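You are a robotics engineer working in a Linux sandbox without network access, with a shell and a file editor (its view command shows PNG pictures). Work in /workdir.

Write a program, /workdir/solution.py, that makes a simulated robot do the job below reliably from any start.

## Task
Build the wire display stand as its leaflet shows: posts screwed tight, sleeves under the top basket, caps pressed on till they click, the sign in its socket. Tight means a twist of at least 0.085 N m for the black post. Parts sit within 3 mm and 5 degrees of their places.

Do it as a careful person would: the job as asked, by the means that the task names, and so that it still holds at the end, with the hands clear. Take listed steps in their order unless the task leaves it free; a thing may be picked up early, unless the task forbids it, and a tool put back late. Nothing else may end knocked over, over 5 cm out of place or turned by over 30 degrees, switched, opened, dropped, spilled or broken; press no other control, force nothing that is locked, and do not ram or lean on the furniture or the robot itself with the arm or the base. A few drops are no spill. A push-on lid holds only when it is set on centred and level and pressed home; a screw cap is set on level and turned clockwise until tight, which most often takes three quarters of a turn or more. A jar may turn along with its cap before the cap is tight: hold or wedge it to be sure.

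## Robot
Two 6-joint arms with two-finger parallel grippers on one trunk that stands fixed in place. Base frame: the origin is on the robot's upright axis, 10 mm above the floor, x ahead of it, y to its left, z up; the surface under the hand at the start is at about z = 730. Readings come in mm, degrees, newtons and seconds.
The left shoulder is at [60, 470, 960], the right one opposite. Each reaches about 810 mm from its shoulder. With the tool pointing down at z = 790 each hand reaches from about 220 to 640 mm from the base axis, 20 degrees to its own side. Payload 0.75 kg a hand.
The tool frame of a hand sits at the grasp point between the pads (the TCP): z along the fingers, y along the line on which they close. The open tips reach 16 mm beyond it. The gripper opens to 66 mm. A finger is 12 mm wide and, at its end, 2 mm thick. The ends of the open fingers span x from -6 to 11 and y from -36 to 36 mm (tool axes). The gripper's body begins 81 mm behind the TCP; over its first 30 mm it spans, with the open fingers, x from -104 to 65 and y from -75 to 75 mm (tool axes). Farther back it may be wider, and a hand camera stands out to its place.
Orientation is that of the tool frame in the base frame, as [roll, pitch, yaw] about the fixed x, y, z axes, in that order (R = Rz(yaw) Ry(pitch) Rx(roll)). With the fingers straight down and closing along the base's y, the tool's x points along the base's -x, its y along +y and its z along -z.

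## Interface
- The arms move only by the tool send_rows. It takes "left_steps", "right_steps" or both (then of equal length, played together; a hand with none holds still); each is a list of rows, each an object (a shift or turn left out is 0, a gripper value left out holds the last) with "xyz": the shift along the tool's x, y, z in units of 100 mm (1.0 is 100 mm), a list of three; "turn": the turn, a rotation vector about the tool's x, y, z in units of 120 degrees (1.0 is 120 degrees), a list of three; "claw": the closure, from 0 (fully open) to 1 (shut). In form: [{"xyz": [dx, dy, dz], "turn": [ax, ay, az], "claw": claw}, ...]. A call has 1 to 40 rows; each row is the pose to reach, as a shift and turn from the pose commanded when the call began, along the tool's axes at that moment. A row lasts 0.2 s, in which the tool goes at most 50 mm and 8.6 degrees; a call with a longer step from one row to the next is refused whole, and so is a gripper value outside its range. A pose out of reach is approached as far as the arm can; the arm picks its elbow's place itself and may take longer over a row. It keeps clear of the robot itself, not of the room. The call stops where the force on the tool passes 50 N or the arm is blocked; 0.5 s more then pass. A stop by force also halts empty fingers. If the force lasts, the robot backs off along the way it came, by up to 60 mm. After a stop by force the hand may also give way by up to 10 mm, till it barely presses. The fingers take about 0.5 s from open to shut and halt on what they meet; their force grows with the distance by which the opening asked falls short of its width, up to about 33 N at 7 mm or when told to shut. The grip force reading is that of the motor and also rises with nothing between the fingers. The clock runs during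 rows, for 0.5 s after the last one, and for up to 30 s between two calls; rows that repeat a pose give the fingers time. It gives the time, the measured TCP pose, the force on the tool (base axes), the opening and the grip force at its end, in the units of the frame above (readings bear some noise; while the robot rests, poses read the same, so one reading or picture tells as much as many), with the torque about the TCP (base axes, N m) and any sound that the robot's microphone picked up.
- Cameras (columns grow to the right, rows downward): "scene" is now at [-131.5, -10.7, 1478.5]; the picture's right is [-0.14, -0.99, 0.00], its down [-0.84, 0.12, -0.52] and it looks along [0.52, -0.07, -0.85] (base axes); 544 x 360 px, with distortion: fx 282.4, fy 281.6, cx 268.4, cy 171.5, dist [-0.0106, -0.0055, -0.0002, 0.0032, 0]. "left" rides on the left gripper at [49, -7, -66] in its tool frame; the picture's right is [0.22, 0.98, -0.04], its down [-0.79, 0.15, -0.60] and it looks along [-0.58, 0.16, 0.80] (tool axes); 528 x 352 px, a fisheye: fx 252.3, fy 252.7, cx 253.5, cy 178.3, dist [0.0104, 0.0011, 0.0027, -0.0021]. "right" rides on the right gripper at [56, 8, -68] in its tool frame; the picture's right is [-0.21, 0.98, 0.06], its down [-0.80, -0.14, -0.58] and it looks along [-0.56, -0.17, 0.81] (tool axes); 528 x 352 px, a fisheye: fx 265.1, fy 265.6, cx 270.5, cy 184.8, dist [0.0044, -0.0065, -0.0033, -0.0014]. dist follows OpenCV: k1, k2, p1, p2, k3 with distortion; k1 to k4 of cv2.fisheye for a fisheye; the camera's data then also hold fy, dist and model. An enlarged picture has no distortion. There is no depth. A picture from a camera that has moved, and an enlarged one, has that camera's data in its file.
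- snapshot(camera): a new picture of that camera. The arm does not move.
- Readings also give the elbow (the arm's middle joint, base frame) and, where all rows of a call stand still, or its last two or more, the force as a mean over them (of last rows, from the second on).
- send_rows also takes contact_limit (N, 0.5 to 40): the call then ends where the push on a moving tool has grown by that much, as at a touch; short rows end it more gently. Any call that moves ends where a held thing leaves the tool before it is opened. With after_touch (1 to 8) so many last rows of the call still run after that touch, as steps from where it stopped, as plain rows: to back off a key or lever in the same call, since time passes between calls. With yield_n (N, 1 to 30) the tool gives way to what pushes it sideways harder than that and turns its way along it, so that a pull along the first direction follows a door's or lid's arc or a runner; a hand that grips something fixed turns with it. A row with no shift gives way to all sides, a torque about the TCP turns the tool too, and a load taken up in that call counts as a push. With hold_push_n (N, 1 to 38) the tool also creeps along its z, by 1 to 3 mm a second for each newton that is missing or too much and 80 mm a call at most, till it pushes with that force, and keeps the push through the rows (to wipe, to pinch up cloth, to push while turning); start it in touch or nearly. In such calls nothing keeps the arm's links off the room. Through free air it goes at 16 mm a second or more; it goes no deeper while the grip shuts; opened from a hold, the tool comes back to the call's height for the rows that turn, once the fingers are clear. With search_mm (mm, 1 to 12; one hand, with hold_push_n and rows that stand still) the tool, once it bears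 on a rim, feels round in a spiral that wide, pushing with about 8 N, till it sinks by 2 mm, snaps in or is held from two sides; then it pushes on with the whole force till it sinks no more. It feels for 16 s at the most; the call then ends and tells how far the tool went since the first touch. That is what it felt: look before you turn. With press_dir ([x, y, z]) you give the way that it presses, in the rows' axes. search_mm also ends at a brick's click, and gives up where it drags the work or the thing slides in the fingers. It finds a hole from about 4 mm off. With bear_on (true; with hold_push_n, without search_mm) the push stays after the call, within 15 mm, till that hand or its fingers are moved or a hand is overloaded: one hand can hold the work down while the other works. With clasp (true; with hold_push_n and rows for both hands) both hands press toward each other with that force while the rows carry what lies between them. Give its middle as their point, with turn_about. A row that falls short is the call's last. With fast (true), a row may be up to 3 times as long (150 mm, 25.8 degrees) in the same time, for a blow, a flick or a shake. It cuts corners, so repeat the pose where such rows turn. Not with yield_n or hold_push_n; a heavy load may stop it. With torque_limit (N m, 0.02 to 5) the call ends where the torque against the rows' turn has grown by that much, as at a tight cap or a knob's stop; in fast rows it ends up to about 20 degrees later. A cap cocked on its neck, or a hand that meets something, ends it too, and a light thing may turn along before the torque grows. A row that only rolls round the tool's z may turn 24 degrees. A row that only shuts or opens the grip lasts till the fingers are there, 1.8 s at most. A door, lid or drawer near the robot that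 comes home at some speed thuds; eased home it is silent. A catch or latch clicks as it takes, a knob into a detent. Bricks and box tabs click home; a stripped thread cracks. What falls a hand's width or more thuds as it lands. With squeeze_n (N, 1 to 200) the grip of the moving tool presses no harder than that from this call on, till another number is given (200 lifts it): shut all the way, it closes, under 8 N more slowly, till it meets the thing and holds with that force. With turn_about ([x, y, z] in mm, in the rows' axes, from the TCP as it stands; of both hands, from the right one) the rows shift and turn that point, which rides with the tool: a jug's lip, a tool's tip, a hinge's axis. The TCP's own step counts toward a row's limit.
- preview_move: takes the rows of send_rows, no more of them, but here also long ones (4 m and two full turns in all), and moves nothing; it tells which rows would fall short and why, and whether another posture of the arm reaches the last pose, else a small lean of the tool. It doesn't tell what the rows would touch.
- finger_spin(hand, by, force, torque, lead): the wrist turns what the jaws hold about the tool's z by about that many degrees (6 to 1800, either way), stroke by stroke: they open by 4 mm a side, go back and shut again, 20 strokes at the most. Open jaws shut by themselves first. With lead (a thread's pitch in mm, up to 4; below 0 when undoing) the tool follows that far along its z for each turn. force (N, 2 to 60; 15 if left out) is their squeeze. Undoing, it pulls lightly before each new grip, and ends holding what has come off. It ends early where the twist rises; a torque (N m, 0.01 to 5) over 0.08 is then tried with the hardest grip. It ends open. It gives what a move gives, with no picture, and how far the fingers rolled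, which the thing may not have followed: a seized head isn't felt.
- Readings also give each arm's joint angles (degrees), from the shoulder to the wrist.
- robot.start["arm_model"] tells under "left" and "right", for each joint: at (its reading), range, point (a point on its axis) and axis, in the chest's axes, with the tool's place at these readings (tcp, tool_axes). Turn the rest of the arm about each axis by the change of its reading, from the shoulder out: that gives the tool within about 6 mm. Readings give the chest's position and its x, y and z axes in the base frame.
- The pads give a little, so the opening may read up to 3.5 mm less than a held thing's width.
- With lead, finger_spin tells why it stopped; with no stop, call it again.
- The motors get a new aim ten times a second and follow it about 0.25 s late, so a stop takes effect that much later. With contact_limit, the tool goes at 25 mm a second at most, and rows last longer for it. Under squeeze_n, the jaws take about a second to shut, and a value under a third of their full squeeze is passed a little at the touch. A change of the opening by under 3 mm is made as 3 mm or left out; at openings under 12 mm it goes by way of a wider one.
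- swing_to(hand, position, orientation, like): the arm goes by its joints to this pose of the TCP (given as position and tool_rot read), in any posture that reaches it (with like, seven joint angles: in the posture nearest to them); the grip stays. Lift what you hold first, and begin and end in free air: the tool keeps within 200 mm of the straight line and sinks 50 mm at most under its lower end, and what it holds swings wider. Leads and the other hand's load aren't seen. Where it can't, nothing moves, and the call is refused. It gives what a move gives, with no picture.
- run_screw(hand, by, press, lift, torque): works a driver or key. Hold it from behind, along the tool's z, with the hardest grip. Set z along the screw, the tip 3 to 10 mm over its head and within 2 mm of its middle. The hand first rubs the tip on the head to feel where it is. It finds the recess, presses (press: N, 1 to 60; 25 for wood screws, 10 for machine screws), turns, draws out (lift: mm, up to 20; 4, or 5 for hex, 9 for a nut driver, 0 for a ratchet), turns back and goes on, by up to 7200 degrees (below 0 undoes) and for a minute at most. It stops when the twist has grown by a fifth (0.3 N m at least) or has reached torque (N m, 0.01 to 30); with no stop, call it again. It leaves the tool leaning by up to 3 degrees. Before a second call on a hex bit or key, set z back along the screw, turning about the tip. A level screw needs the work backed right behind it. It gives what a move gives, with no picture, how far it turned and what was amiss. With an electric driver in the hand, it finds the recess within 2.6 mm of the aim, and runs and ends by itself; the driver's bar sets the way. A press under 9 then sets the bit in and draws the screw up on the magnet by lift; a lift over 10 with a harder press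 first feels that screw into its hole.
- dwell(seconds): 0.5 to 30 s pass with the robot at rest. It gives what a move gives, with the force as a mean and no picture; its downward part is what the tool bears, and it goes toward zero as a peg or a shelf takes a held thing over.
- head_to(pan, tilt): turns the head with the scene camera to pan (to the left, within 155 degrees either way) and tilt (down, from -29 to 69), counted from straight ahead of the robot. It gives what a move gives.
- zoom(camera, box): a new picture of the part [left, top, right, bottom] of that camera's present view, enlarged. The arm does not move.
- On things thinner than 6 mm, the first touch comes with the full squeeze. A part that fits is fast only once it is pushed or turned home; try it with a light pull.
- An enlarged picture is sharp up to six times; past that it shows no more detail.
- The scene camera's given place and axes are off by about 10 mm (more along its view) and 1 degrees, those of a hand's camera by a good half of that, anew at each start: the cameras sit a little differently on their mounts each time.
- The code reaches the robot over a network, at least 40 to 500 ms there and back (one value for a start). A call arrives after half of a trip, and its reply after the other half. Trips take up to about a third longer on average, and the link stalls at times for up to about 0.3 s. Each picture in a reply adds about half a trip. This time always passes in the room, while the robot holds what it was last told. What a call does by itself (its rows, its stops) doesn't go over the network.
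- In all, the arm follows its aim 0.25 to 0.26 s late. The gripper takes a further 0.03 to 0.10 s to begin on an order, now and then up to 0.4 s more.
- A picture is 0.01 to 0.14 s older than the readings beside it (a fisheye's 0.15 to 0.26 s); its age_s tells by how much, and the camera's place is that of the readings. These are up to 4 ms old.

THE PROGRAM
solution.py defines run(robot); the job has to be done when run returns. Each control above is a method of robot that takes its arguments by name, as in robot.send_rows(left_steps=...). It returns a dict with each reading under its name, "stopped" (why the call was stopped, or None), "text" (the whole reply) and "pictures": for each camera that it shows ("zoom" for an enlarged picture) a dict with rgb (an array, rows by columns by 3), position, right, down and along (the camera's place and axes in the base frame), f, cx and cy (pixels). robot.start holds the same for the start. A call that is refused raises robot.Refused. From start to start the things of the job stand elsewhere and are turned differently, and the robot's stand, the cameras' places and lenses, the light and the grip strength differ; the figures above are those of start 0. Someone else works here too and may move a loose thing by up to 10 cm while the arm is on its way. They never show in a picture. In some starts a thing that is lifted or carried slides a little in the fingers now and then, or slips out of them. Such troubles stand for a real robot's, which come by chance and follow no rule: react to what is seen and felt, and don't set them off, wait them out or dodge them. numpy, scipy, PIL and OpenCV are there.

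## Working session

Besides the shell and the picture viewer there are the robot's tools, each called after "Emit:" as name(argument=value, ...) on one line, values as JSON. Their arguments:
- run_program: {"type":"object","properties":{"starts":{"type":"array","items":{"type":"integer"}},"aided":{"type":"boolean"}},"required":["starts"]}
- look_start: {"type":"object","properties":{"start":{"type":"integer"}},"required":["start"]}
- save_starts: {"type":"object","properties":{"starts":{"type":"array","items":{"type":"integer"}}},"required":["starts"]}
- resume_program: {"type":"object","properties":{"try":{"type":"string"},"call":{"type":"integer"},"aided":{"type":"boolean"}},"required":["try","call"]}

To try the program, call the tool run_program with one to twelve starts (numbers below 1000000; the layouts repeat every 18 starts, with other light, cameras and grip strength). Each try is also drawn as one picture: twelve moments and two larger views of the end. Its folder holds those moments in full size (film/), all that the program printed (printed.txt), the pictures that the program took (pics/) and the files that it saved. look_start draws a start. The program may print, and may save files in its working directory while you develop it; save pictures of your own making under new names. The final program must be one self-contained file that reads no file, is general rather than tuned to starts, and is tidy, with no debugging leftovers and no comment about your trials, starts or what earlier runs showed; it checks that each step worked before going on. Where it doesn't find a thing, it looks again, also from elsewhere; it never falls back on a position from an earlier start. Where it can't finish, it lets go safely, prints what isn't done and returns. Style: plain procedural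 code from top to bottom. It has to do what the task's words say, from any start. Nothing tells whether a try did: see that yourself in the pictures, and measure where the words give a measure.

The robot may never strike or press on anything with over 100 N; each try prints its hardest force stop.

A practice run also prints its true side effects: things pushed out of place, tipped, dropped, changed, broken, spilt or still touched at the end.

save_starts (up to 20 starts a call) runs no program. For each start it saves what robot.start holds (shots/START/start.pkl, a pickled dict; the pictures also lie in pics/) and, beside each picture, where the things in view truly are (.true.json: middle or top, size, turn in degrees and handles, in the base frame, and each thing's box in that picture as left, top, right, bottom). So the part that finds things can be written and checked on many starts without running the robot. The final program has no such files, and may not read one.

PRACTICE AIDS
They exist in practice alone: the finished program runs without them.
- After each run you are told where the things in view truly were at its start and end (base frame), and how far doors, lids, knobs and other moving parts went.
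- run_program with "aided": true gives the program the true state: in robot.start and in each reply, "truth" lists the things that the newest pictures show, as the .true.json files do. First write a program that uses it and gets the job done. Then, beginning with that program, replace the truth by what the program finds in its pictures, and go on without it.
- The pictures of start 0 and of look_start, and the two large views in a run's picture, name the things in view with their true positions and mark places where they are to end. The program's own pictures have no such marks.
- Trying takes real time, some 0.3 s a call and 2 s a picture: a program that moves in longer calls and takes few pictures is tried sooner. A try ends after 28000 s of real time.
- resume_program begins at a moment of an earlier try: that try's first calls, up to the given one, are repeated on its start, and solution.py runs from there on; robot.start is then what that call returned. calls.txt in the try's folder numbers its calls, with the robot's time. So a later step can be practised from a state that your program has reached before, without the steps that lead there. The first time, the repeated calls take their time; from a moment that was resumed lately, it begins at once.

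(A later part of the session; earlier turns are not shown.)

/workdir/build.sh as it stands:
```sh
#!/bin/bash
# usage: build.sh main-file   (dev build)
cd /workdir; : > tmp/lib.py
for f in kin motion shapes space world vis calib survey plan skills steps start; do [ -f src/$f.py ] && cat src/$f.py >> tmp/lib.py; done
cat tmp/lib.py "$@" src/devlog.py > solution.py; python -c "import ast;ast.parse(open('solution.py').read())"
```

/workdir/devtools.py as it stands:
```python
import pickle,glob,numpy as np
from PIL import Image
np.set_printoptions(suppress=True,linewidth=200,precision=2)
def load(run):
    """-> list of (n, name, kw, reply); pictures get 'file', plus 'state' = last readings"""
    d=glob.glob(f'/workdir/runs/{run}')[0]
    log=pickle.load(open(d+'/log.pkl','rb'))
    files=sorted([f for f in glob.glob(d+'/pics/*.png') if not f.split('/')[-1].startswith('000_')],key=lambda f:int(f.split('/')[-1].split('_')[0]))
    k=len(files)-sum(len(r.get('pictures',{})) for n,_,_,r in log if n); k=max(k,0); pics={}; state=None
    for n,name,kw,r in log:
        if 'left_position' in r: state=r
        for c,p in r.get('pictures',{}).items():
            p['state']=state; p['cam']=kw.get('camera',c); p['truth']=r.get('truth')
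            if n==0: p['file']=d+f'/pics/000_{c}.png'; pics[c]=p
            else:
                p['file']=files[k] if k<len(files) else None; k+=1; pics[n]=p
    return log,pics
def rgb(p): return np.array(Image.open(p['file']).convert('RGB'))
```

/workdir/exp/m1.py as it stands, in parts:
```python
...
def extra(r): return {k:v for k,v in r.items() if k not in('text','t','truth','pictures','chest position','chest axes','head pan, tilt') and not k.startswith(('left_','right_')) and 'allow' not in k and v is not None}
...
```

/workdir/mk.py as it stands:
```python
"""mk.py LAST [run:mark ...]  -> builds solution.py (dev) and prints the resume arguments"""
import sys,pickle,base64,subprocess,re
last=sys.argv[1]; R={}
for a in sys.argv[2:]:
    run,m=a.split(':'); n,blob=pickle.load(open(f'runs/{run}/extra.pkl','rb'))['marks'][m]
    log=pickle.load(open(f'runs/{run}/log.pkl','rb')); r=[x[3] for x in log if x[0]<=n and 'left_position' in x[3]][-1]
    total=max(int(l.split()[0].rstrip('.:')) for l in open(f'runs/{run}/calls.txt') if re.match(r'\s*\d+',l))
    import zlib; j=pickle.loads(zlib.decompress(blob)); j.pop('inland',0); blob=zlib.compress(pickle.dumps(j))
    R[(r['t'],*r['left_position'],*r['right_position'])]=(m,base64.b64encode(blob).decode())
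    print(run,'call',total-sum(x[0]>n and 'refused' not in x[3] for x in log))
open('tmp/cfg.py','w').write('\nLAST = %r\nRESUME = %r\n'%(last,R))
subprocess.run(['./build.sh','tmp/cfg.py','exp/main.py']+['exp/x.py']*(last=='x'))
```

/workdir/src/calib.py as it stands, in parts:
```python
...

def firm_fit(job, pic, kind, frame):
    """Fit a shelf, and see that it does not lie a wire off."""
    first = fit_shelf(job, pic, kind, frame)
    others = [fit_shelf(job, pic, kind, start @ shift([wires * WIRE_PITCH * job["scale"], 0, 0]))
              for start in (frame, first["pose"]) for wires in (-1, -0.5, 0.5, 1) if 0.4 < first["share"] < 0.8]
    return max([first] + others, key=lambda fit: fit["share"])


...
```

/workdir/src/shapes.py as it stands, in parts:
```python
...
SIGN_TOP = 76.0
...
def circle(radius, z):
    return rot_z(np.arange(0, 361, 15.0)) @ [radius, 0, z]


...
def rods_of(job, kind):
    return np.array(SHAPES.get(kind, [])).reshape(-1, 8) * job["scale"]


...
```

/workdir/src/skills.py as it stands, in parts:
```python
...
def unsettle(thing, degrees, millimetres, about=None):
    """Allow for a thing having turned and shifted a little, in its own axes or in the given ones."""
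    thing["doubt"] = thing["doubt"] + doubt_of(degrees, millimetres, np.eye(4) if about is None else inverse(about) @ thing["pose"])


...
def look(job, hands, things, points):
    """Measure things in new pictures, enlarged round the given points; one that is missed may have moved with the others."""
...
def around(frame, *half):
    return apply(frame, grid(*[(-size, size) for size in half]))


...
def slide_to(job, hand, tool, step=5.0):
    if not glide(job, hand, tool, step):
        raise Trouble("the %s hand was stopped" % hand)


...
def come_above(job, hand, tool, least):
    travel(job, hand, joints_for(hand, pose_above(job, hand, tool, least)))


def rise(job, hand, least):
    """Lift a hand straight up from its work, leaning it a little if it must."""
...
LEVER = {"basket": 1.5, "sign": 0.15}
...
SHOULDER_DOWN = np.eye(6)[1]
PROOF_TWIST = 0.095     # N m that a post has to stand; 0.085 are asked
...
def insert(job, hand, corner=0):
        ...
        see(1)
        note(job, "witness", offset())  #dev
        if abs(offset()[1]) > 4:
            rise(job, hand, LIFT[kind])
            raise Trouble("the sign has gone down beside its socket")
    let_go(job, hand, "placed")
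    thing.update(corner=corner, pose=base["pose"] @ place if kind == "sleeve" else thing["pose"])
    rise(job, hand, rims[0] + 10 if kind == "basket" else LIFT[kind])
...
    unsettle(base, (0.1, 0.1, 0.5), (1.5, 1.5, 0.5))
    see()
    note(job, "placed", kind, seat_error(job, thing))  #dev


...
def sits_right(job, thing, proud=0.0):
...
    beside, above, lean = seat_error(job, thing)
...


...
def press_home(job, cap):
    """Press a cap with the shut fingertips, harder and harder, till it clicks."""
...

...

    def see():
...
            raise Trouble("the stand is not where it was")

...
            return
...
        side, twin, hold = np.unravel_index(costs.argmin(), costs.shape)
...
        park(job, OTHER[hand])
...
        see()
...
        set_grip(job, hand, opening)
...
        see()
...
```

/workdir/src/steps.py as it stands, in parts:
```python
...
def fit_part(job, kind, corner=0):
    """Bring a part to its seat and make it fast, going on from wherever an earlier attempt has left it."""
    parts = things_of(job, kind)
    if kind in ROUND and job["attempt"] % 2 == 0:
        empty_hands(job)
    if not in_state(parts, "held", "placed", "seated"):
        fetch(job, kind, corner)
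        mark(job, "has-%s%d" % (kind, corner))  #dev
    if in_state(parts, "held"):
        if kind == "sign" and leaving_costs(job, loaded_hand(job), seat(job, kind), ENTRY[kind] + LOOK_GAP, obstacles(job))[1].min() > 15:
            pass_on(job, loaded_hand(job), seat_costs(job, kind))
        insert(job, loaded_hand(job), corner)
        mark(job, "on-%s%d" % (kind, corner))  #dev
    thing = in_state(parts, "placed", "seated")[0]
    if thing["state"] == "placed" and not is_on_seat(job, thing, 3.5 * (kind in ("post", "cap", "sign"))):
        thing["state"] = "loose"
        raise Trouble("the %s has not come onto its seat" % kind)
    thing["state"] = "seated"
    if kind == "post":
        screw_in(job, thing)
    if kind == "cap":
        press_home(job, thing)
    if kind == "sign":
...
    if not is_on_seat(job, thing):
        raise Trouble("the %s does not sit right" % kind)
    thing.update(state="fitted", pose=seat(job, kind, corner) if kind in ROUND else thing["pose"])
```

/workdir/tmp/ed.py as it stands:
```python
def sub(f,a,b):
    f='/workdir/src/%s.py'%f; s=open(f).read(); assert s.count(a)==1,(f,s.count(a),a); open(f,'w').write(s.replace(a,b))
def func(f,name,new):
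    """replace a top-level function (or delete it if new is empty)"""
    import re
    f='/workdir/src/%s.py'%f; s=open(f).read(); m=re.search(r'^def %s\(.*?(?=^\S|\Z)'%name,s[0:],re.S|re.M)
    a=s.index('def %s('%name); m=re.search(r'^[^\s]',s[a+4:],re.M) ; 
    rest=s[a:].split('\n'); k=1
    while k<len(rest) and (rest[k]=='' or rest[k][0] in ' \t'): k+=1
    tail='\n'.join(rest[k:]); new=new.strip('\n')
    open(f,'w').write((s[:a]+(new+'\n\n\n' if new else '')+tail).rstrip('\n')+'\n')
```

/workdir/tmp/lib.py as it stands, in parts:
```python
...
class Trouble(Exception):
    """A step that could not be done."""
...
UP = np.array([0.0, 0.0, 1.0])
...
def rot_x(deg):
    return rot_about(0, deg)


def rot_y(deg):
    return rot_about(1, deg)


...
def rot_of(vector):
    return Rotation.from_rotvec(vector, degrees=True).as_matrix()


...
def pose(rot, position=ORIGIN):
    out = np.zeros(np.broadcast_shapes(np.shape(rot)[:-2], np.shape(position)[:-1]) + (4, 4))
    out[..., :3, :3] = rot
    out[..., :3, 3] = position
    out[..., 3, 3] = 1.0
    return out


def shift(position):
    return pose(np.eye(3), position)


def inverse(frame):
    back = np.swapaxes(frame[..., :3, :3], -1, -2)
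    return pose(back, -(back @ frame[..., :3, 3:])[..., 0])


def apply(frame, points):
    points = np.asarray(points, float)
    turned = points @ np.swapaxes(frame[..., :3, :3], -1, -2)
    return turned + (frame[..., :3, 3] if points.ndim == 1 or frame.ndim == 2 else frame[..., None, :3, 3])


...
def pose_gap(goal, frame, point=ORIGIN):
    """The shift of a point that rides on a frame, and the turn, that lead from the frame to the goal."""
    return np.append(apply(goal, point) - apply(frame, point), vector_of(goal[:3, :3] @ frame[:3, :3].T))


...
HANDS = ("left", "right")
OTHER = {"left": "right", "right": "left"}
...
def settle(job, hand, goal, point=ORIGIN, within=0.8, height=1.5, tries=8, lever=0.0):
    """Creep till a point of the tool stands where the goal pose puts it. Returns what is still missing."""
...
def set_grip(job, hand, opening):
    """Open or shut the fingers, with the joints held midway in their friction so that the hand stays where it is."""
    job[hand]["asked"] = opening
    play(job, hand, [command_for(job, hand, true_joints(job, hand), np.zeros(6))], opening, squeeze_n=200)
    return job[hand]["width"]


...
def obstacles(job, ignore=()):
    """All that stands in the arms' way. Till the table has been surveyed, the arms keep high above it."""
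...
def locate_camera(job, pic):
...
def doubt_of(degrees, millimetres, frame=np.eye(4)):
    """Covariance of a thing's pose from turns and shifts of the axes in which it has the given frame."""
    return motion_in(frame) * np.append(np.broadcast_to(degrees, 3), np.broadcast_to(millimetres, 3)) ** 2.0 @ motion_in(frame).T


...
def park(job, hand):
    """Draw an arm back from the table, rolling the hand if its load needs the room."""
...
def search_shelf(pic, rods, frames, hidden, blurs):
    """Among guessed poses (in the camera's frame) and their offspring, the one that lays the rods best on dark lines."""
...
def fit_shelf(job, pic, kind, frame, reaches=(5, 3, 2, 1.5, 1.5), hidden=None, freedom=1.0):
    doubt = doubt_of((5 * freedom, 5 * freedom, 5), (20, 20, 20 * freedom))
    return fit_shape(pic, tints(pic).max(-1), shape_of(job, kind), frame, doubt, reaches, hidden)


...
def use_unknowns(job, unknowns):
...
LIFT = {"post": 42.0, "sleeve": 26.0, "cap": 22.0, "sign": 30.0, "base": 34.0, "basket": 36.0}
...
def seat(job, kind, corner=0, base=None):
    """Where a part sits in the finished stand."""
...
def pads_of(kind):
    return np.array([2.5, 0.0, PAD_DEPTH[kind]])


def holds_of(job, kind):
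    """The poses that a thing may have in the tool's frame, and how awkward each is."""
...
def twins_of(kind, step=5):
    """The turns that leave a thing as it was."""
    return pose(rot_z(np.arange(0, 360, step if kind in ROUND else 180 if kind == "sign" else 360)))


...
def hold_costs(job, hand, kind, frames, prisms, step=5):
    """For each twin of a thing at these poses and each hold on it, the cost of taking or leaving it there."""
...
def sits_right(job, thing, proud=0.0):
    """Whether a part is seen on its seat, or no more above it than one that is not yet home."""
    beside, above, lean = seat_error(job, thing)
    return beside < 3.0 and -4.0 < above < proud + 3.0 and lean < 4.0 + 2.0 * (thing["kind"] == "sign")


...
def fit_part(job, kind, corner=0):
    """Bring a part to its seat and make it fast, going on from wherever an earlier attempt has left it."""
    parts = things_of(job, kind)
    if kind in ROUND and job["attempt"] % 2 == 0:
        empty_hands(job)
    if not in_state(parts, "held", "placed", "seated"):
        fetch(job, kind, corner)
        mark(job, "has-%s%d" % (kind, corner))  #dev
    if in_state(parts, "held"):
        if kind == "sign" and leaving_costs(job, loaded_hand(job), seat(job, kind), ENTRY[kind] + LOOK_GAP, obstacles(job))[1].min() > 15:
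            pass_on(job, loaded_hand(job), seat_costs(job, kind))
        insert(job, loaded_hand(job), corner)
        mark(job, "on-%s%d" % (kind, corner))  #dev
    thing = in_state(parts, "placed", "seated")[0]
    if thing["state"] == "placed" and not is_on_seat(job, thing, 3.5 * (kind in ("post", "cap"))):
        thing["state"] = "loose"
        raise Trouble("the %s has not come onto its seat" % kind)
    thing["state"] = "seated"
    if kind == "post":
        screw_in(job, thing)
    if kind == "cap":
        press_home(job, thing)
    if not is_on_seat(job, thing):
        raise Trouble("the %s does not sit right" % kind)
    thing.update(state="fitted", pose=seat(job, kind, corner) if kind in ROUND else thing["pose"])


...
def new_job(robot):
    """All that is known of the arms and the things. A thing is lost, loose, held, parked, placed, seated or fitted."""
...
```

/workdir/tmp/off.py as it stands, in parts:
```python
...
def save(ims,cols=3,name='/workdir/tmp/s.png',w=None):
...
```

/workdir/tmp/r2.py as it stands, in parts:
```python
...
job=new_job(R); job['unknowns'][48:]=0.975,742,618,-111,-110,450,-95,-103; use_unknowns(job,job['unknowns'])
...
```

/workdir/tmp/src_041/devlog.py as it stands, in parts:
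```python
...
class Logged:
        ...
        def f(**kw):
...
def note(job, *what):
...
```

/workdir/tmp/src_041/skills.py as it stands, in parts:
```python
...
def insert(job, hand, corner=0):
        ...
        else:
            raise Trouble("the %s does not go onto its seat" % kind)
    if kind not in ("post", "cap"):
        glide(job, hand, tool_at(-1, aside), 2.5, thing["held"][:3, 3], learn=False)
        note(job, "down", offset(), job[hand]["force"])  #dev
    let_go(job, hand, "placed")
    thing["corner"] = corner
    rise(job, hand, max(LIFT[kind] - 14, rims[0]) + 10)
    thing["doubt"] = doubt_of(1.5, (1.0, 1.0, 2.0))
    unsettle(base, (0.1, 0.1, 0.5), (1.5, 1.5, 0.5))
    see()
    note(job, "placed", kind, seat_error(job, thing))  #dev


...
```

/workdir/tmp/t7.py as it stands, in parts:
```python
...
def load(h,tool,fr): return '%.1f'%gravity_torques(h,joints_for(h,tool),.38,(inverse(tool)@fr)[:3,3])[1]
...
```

```bash
cd /workdir/tmp && grep -c 'sway, give' ../src/skills.py; grep -c set_upright ../src/skills.py; python - <<'E'
from ed import *
sub('skills','''    return beside < 3.0 and -4.0 < above < proud + 3.0 and lean < 4.0 + 2.0 * (thing["kind"] == "sign")''',
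'''    return beside < 3.0 + proud / 3 and -4.0 < above < 3.0 + proud and lean < 4.0 + proud''')
sub('skills','''"""Whether a part is seen on its seat, or no more above it than one that is not yet home."""''','''"""Whether a part is seen on its seat, with some more play for one that is not yet home."""''')
sub('skills','''    thing["doubt"] = doubt_of(1.5, (1.0, 1.0, 2.0))
''','''    thing["doubt"] = SIGN_PLAY if kind == "sign" else doubt_of(1.5, (1.0, 1.0, 2.0))
''')
sub('skills','''SHOULDER_DOWN =''','''SIGN_PLAY = doubt_of((3.5, 1.0, 1.0), (1.0, 0.7, 2.0), shift(-9 * UP))
SHOULDER_DOWN =''')
open('/workdir/src/skills.py','a').write('''

def set_upright(job, sign):
    """While the sign leans in its socket's play, tip it back between fingers that do not quite shut on it."""
    def overhang():
        return apply(inverse(seat(job, "sign")) @ sign["pose"], UP * SIGN_TOP * job["scale"])[1]

    def see():
        sign["doubt"] = SIGN_PLAY
        unsettle(job["basket"], (0.1, 0.1, 0.5), (1.5, 1.5, 0.5))
        if not look(job, [hand], [sign, job["basket"]], around(sign["pose"], 110, 10, 40))[1]:
            raise Trouble("the stand is not where it was")

    for opening in (7.0, 6.0, 5.0, 0.0):
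        note(job, "overhang", overhang())  #dev
        if abs(overhang()) < 2.2:
            return
        costs = np.array([hold_costs(job, hand, "sign", seat(job, "sign"), obstacles(job, [sign])) for hand in HANDS])
        side, twin, hold = np.unravel_index(costs.argmin(), costs.shape)
        hand, grasp = HANDS[side], twins_of("sign")[twin] @ inverse(holds_of(job, "sign")[0][hold])
        park(job, OTHER[hand])
        set_grip(job, hand, 36.0)
        come_above(job, hand, seat(job, "sign") @ grasp, LIFT["sign"])
        see()
        slide_to(job, hand, seat(job, "sign") @ grasp, 4.0)
        settle(job, hand, seat(job, "sign") @ grasp, pads_of("sign"), 0.6, 3.0, lever=LEVER["sign"])
        set_grip(job, hand, opening)
        set_grip(job, hand, 36.0)
        rise(job, hand, LIFT["sign"])
        see()
    if abs(overhang()) > 3:
        raise Trouble("the sign leans in its socket")
''')
sub('steps','''3.5 * (kind in ("post", "cap"))''','''3.5 * (kind in ("post", "cap", "sign"))''')
sub('steps','''        press_home(job, thing)
''','''        press_home(job, thing)
    if kind == "sign":
        set_upright(job, thing)
''')
E
cat r2.py
```

```text
1
0
from off import *
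ex=pickle.load(open('../runs/044_start106/extra.pkl','rb')); log,files=devtools.load('044_start106')
class R: start=dict(log[0][3])
job=new_job(R); job['unknowns'][48:]=0.975,742,618,-111,-110,450,-95,-103; use_unknowns(job,job['unknowns'])
p=dict(ex['pics'][70]); p['rgb']=devtools.rgb(files[70]); im=cv2.resize(p['rgb'][20:360,160:400],None,fx=2.4,fy=2.4,interpolation=cv2.INTER_CUBIC); raw=im.copy()
px,good,sw=p['dbg'][-1]
for q,g in zip((px-[160,20]+.5)*2.4-.5,good): cv2.circle(im,(int(q[0]*8),int(q[1]*8)),9,(0,255,0) if g else (255,0,255),-1,shift=3)
save([raw,im],2); print(sw)
```

```bash
cd /workdir && grep -c 'def set_upright' src/skills.py && ./build.sh && cd tmp && cat > r2.py <<'E'
from off import *
ex=pickle.load(open('../runs/044_start106/extra.pkl','rb')); log,files=devtools.load('044_start106')
class R: start=dict(log[0][3])
job=new_job(R); job['unknowns'][48:]=0.975,742,618,-111,-110,450,-95,-103; use_unknowns(job,job['unknowns'])
chance=np.random.default_rng(0)
ks=[k for k,p in ex['pics'].items() if p['hand']=='right' and not p.get('model')]
print(len(ks))
for k in ks[:8]:
    p=dict(ex['pics'][k]); p['rgb']=devtools.rgb(files[k]); locate_camera(job,p)
    for shelf in ('base','basket'):
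        noise=chance.normal(size=(3000,6))*[3,3,3,14,14,14]; frame=job[shelf]['pose']
        guesses = inverse(p["pose"]) @ pose(rot_of(noise[:, :3]) @ frame[:3, :3], frame[:3, 3] + noise[:, 3:])
        fr=search_shelf(p, rods_of(job, shelf), guesses, p["hidden"], (6, 5, 4, 3, 2, 1.5))
        t=time.time(); f=fit_shelf(job,p,shelf,fr); t=time.time()-t
        o=[]
        for st in (pose(rot_x(4.)),pose(rot_x(-4.)),pose(rot_x(8.)),pose(rot_x(-8.)),shift([0,3,0]),shift([0,-3,0]),pose(rot_y(3.)),pose(rot_y(-3.)),shift([18,0,0]),shift([-18,0,0])):
            g=fit_shelf(job,p,shelf,f['pose']@st); o.append(g['share'])
        print(k,shelf,'%.2f %d %.2fs'%(f['share'],f['count'],t),np.array(o))
E
python r2.py
```

```text
1
60
66 base 0.16 83 0.03s [0.13 0.13 0.12 0.13 0.18 0.14 0.15 0.15 0.17 0.12]
66 basket 0.55 469 0.03s [0.55 0.54 0.53 0.52 0.51 0.55 0.53 0.55 0.39 0.43]
70 base 0.16 83 0.03s [0.12 0.12 0.1  0.12 0.15 0.15 0.13 0.15 0.15 0.15]
70 basket 0.57 484 0.03s [0.55 0.56 0.54 0.53 0.52 0.56 0.53 0.57 0.39 0.44]
74 base 0.14 73 0.03s [0.1  0.15 0.11 0.12 0.16 0.15 0.15 0.15 0.13 0.12]
74 basket 0.56 482 0.03s [0.54 0.56 0.54 0.53 0.52 0.56 0.53 0.57 0.39 0.44]
78 base 0.15 76 0.03s [0.12 0.11 0.1  0.11 0.16 0.14 0.12 0.14 0.15 0.15]
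78 basket 0.56 483 0.03s [0.53 0.55 0.54 0.53 0.52 0.57 0.53 0.57 0.39 0.44]
82 base 0.14 72 0.03s [0.1  0.11 0.12 0.11 0.19 0.15 0.14 0.14 0.14 0.14]
82 basket 0.57 483 0.03s [0.55 0.57 0.54 0.53 0.52 0.57 0.52 0.57 0.4  0.44]
86 base 0.16 82 0.03s [0.13 0.12 0.11 0.1  0.18 0.16 0.15 0.14 0.14 0.11]
86 basket 0.57 487 0.03s [0.54 0.56 0.53 0.52 0.51 0.57 0.52 0.57 0.39 0.45]
90 base 0.15 79 0.03s [0.12 0.12 0.1  0.11 0.17 0.16 0.15 0.14 0.15 0.12]
90 basket 0.57 481 0.03s [0.54 0.55 0.54 0.52 0.51 0.56 0.53 0.57 0.39 0.44]
94 base 0.14 72 0.03s [0.13 0.11 0.11 0.13 0.16 0.13 0.14 0.15 0.14 0.13]
94 basket 0.57 481 0.03s [0.55 0.55 0.54 0.52 0.51 0.56 0.52 0.57 0.4  0.45]
```

```bash
cd /workdir/tmp && cat > r2.py <<'E'
from off import *
ex=pickle.load(open('../runs/044_start106/extra.pkl','rb')); log,files=devtools.load('044_start106')
class R: start=dict(log[0][3])
job=new_job(R); job['unknowns'][48:]=0.975,742,618,-111,-110,450,-95,-103; use_unknowns(job,job['unknowns'])
chance=np.random.default_rng(0)
k=70; shelf='basket'
p=dict(ex['pics'][k]); p['rgb']=devtools.rgb(files[k]); locate_camera(job,p)
noise=chance.normal(size=(3000,6))*[3,3,3,14,14,14]; frame=job[shelf]['pose']
guesses = inverse(p["pose"]) @ pose(rot_of(noise[:, :3]) @ frame[:3, :3], frame[:3, 3] + noise[:, 3:])
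fr=search_shelf(p, rods_of(job, shelf), guesses, p["hidden"], (6, 5, 4, 3, 2, 1.5))
f=fit_shelf(job,p,shelf,fr); print(p['q'],pose_gap(p['pose']@f['pose'],frame))
fs=[fit_shelf(job,p,shelf,f['pose']@pose(rot_of(n[:3]),n[3:])) for n in chance.normal(size=(400,6))*[5,3,1,3,3,5]]
fs.sort(key=lambda f:-f['share'])
for g in fs[:6]: print(g['share'],pose_gap(p['pose']@g['pose'],frame))
fit_shelf(job,p,shelf,fs[0]['pose'])
im=cv2.resize(p['rgb'],None,fx=2.4,fy=2.4,interpolation=cv2.INTER_CUBIC)
px,good,sw=p['dbg'][-1]
for q,g in zip((px+.5)*2.4-.5,good): cv2.circle(im,(int(q[0]*8),int(q[1]*8)),9,(0,255,0) if g else (255,0,255),-1,shift=3)
save([im[:950,200:1100]],1)
E
python r2.py
```

```text
[ 67.51  30.71  57.61 -18.52  84.52 149.63] [27.83 -1.6   4.91 -1.37 -4.59 -1.75]
0.5875681 [28.26 -1.81  4.47 -1.5  -4.25 -1.77]
0.5857206 [28.2  -1.77  4.56 -1.47 -4.33 -1.76]
0.5825641 [28.07 -1.7   4.74 -1.45 -4.4  -1.75]
0.5823365 [28.32 -1.87  4.23 -1.58 -4.54 -1.71]
0.581003 [28.   -1.68  4.76 -1.42 -4.38 -1.75]
0.5808855 [28.28 -1.83  4.39 -1.55 -4.52 -1.72]
```

View /workdir/tmp/s.png

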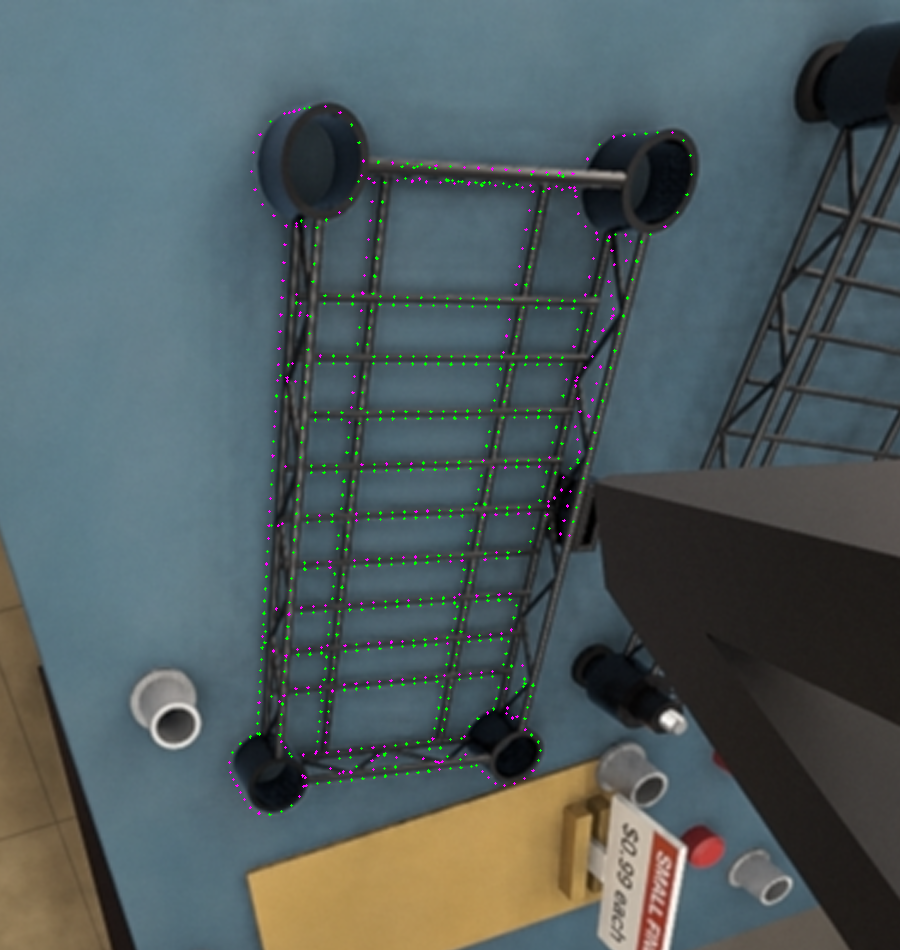

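```bash
cd /workdir/tmp && grep -v '  fit' ../runs/044_start106/notes.txt | head -5 | cut -c1-200; cat >> r2.py <<'E'
print({k:v for k,v in p.items() if k in ('f','fy','cx','cy','age_s','position','along','right')},p['rgb'].shape)
for n,name,kw,r in log:
    if 66<=n<=70: print(n,name,{k:v for k,v in kw.items() if k in('box','seconds')},r.get('right_position'),[(t['size'],t['centre'],t['yaw']) for t in r.get('truth') or [] if t['name']=='top basket'])
print(job['right']['lens']['f'],job['right']['lens']['fy'],job['left']['lens']['f'],job['left']['lens']['fy'])
E
sed -i 's/size=(400,6)/size=(4,6)/' r2.py; python r2.py | tail -8
```

```text
5 shelves [(0.21, 72), (0.83, 408)]
8 shelves [(0.64, 305), (0.8, 445)]
59 cal left 11 15 [0.13 0.15 0.08 0.29 0.23 0.38] [-0.02  0.34 -0.66  1.02 -0.67 -0.22]
102 cal right 20 0 nan [0. 0. 0. 0. 0. 0.]
102 TROUBLE calibrate <run_path>.Trouble: the right camera does not see the shelves well enough
0.391336 [31.62 -3.24  2.83 -3.85 -6.67 -1.44]
{'position': array([ 307.7,   46.9, 1074.3]), 'right': array([ 0.92, -0.2 ,  0.35]), 'along': array([ 0.14, -0.64, -0.76]), 'f': 377.7, 'cx': 180.7, 'cy': 357.9, 'age_s': 0.215} (528, 528, 3)
66 zoom {'box': [161, 0, 431, 270]} None [([231.0, 137.0, 22.0], [450.0, -95.0, 754.0], -103.0)]
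67 swing_to {} [320.6, -5.4, 1008.5] [([231.0, 137.0, 22.0], [450.0, -95.0, 754.0], -103.0)]
68 dwell {'seconds': 0.5} [320.6, -5.5, 1008.5] [([231.0, 137.0, 22.0], [450.0, -95.0, 754.0], -103.0)]
69 snapshot {} None [([231.0, 137.0, 22.0], [450.0, -95.0, 754.0], -103.0)]
70 zoom {'box': [161, 0, 431, 270]} None [([231.0, 137.0, 22.0], [450.0, -95.0, 754.0], -103.0)]
264.3 264.8 254.2 254.6
```

```bash
cd /workdir/tmp && python - <<'E'
from ed import *
func('calib','firm_fit','')
s=open('/workdir/src/calib.py').read().replace('firm_fit(','fit_shelf('); open('/workdir/src/calib.py','w').write(s)
E
cd .. && python mk.py sign0 && cd tmp && python names.py ../solution.py | grep -v 'unused local'
```

```text
undefined experiment in run
unused top: ['_', 'fit_part', 'leaflet']
dups ['run', 'take_picture']
```

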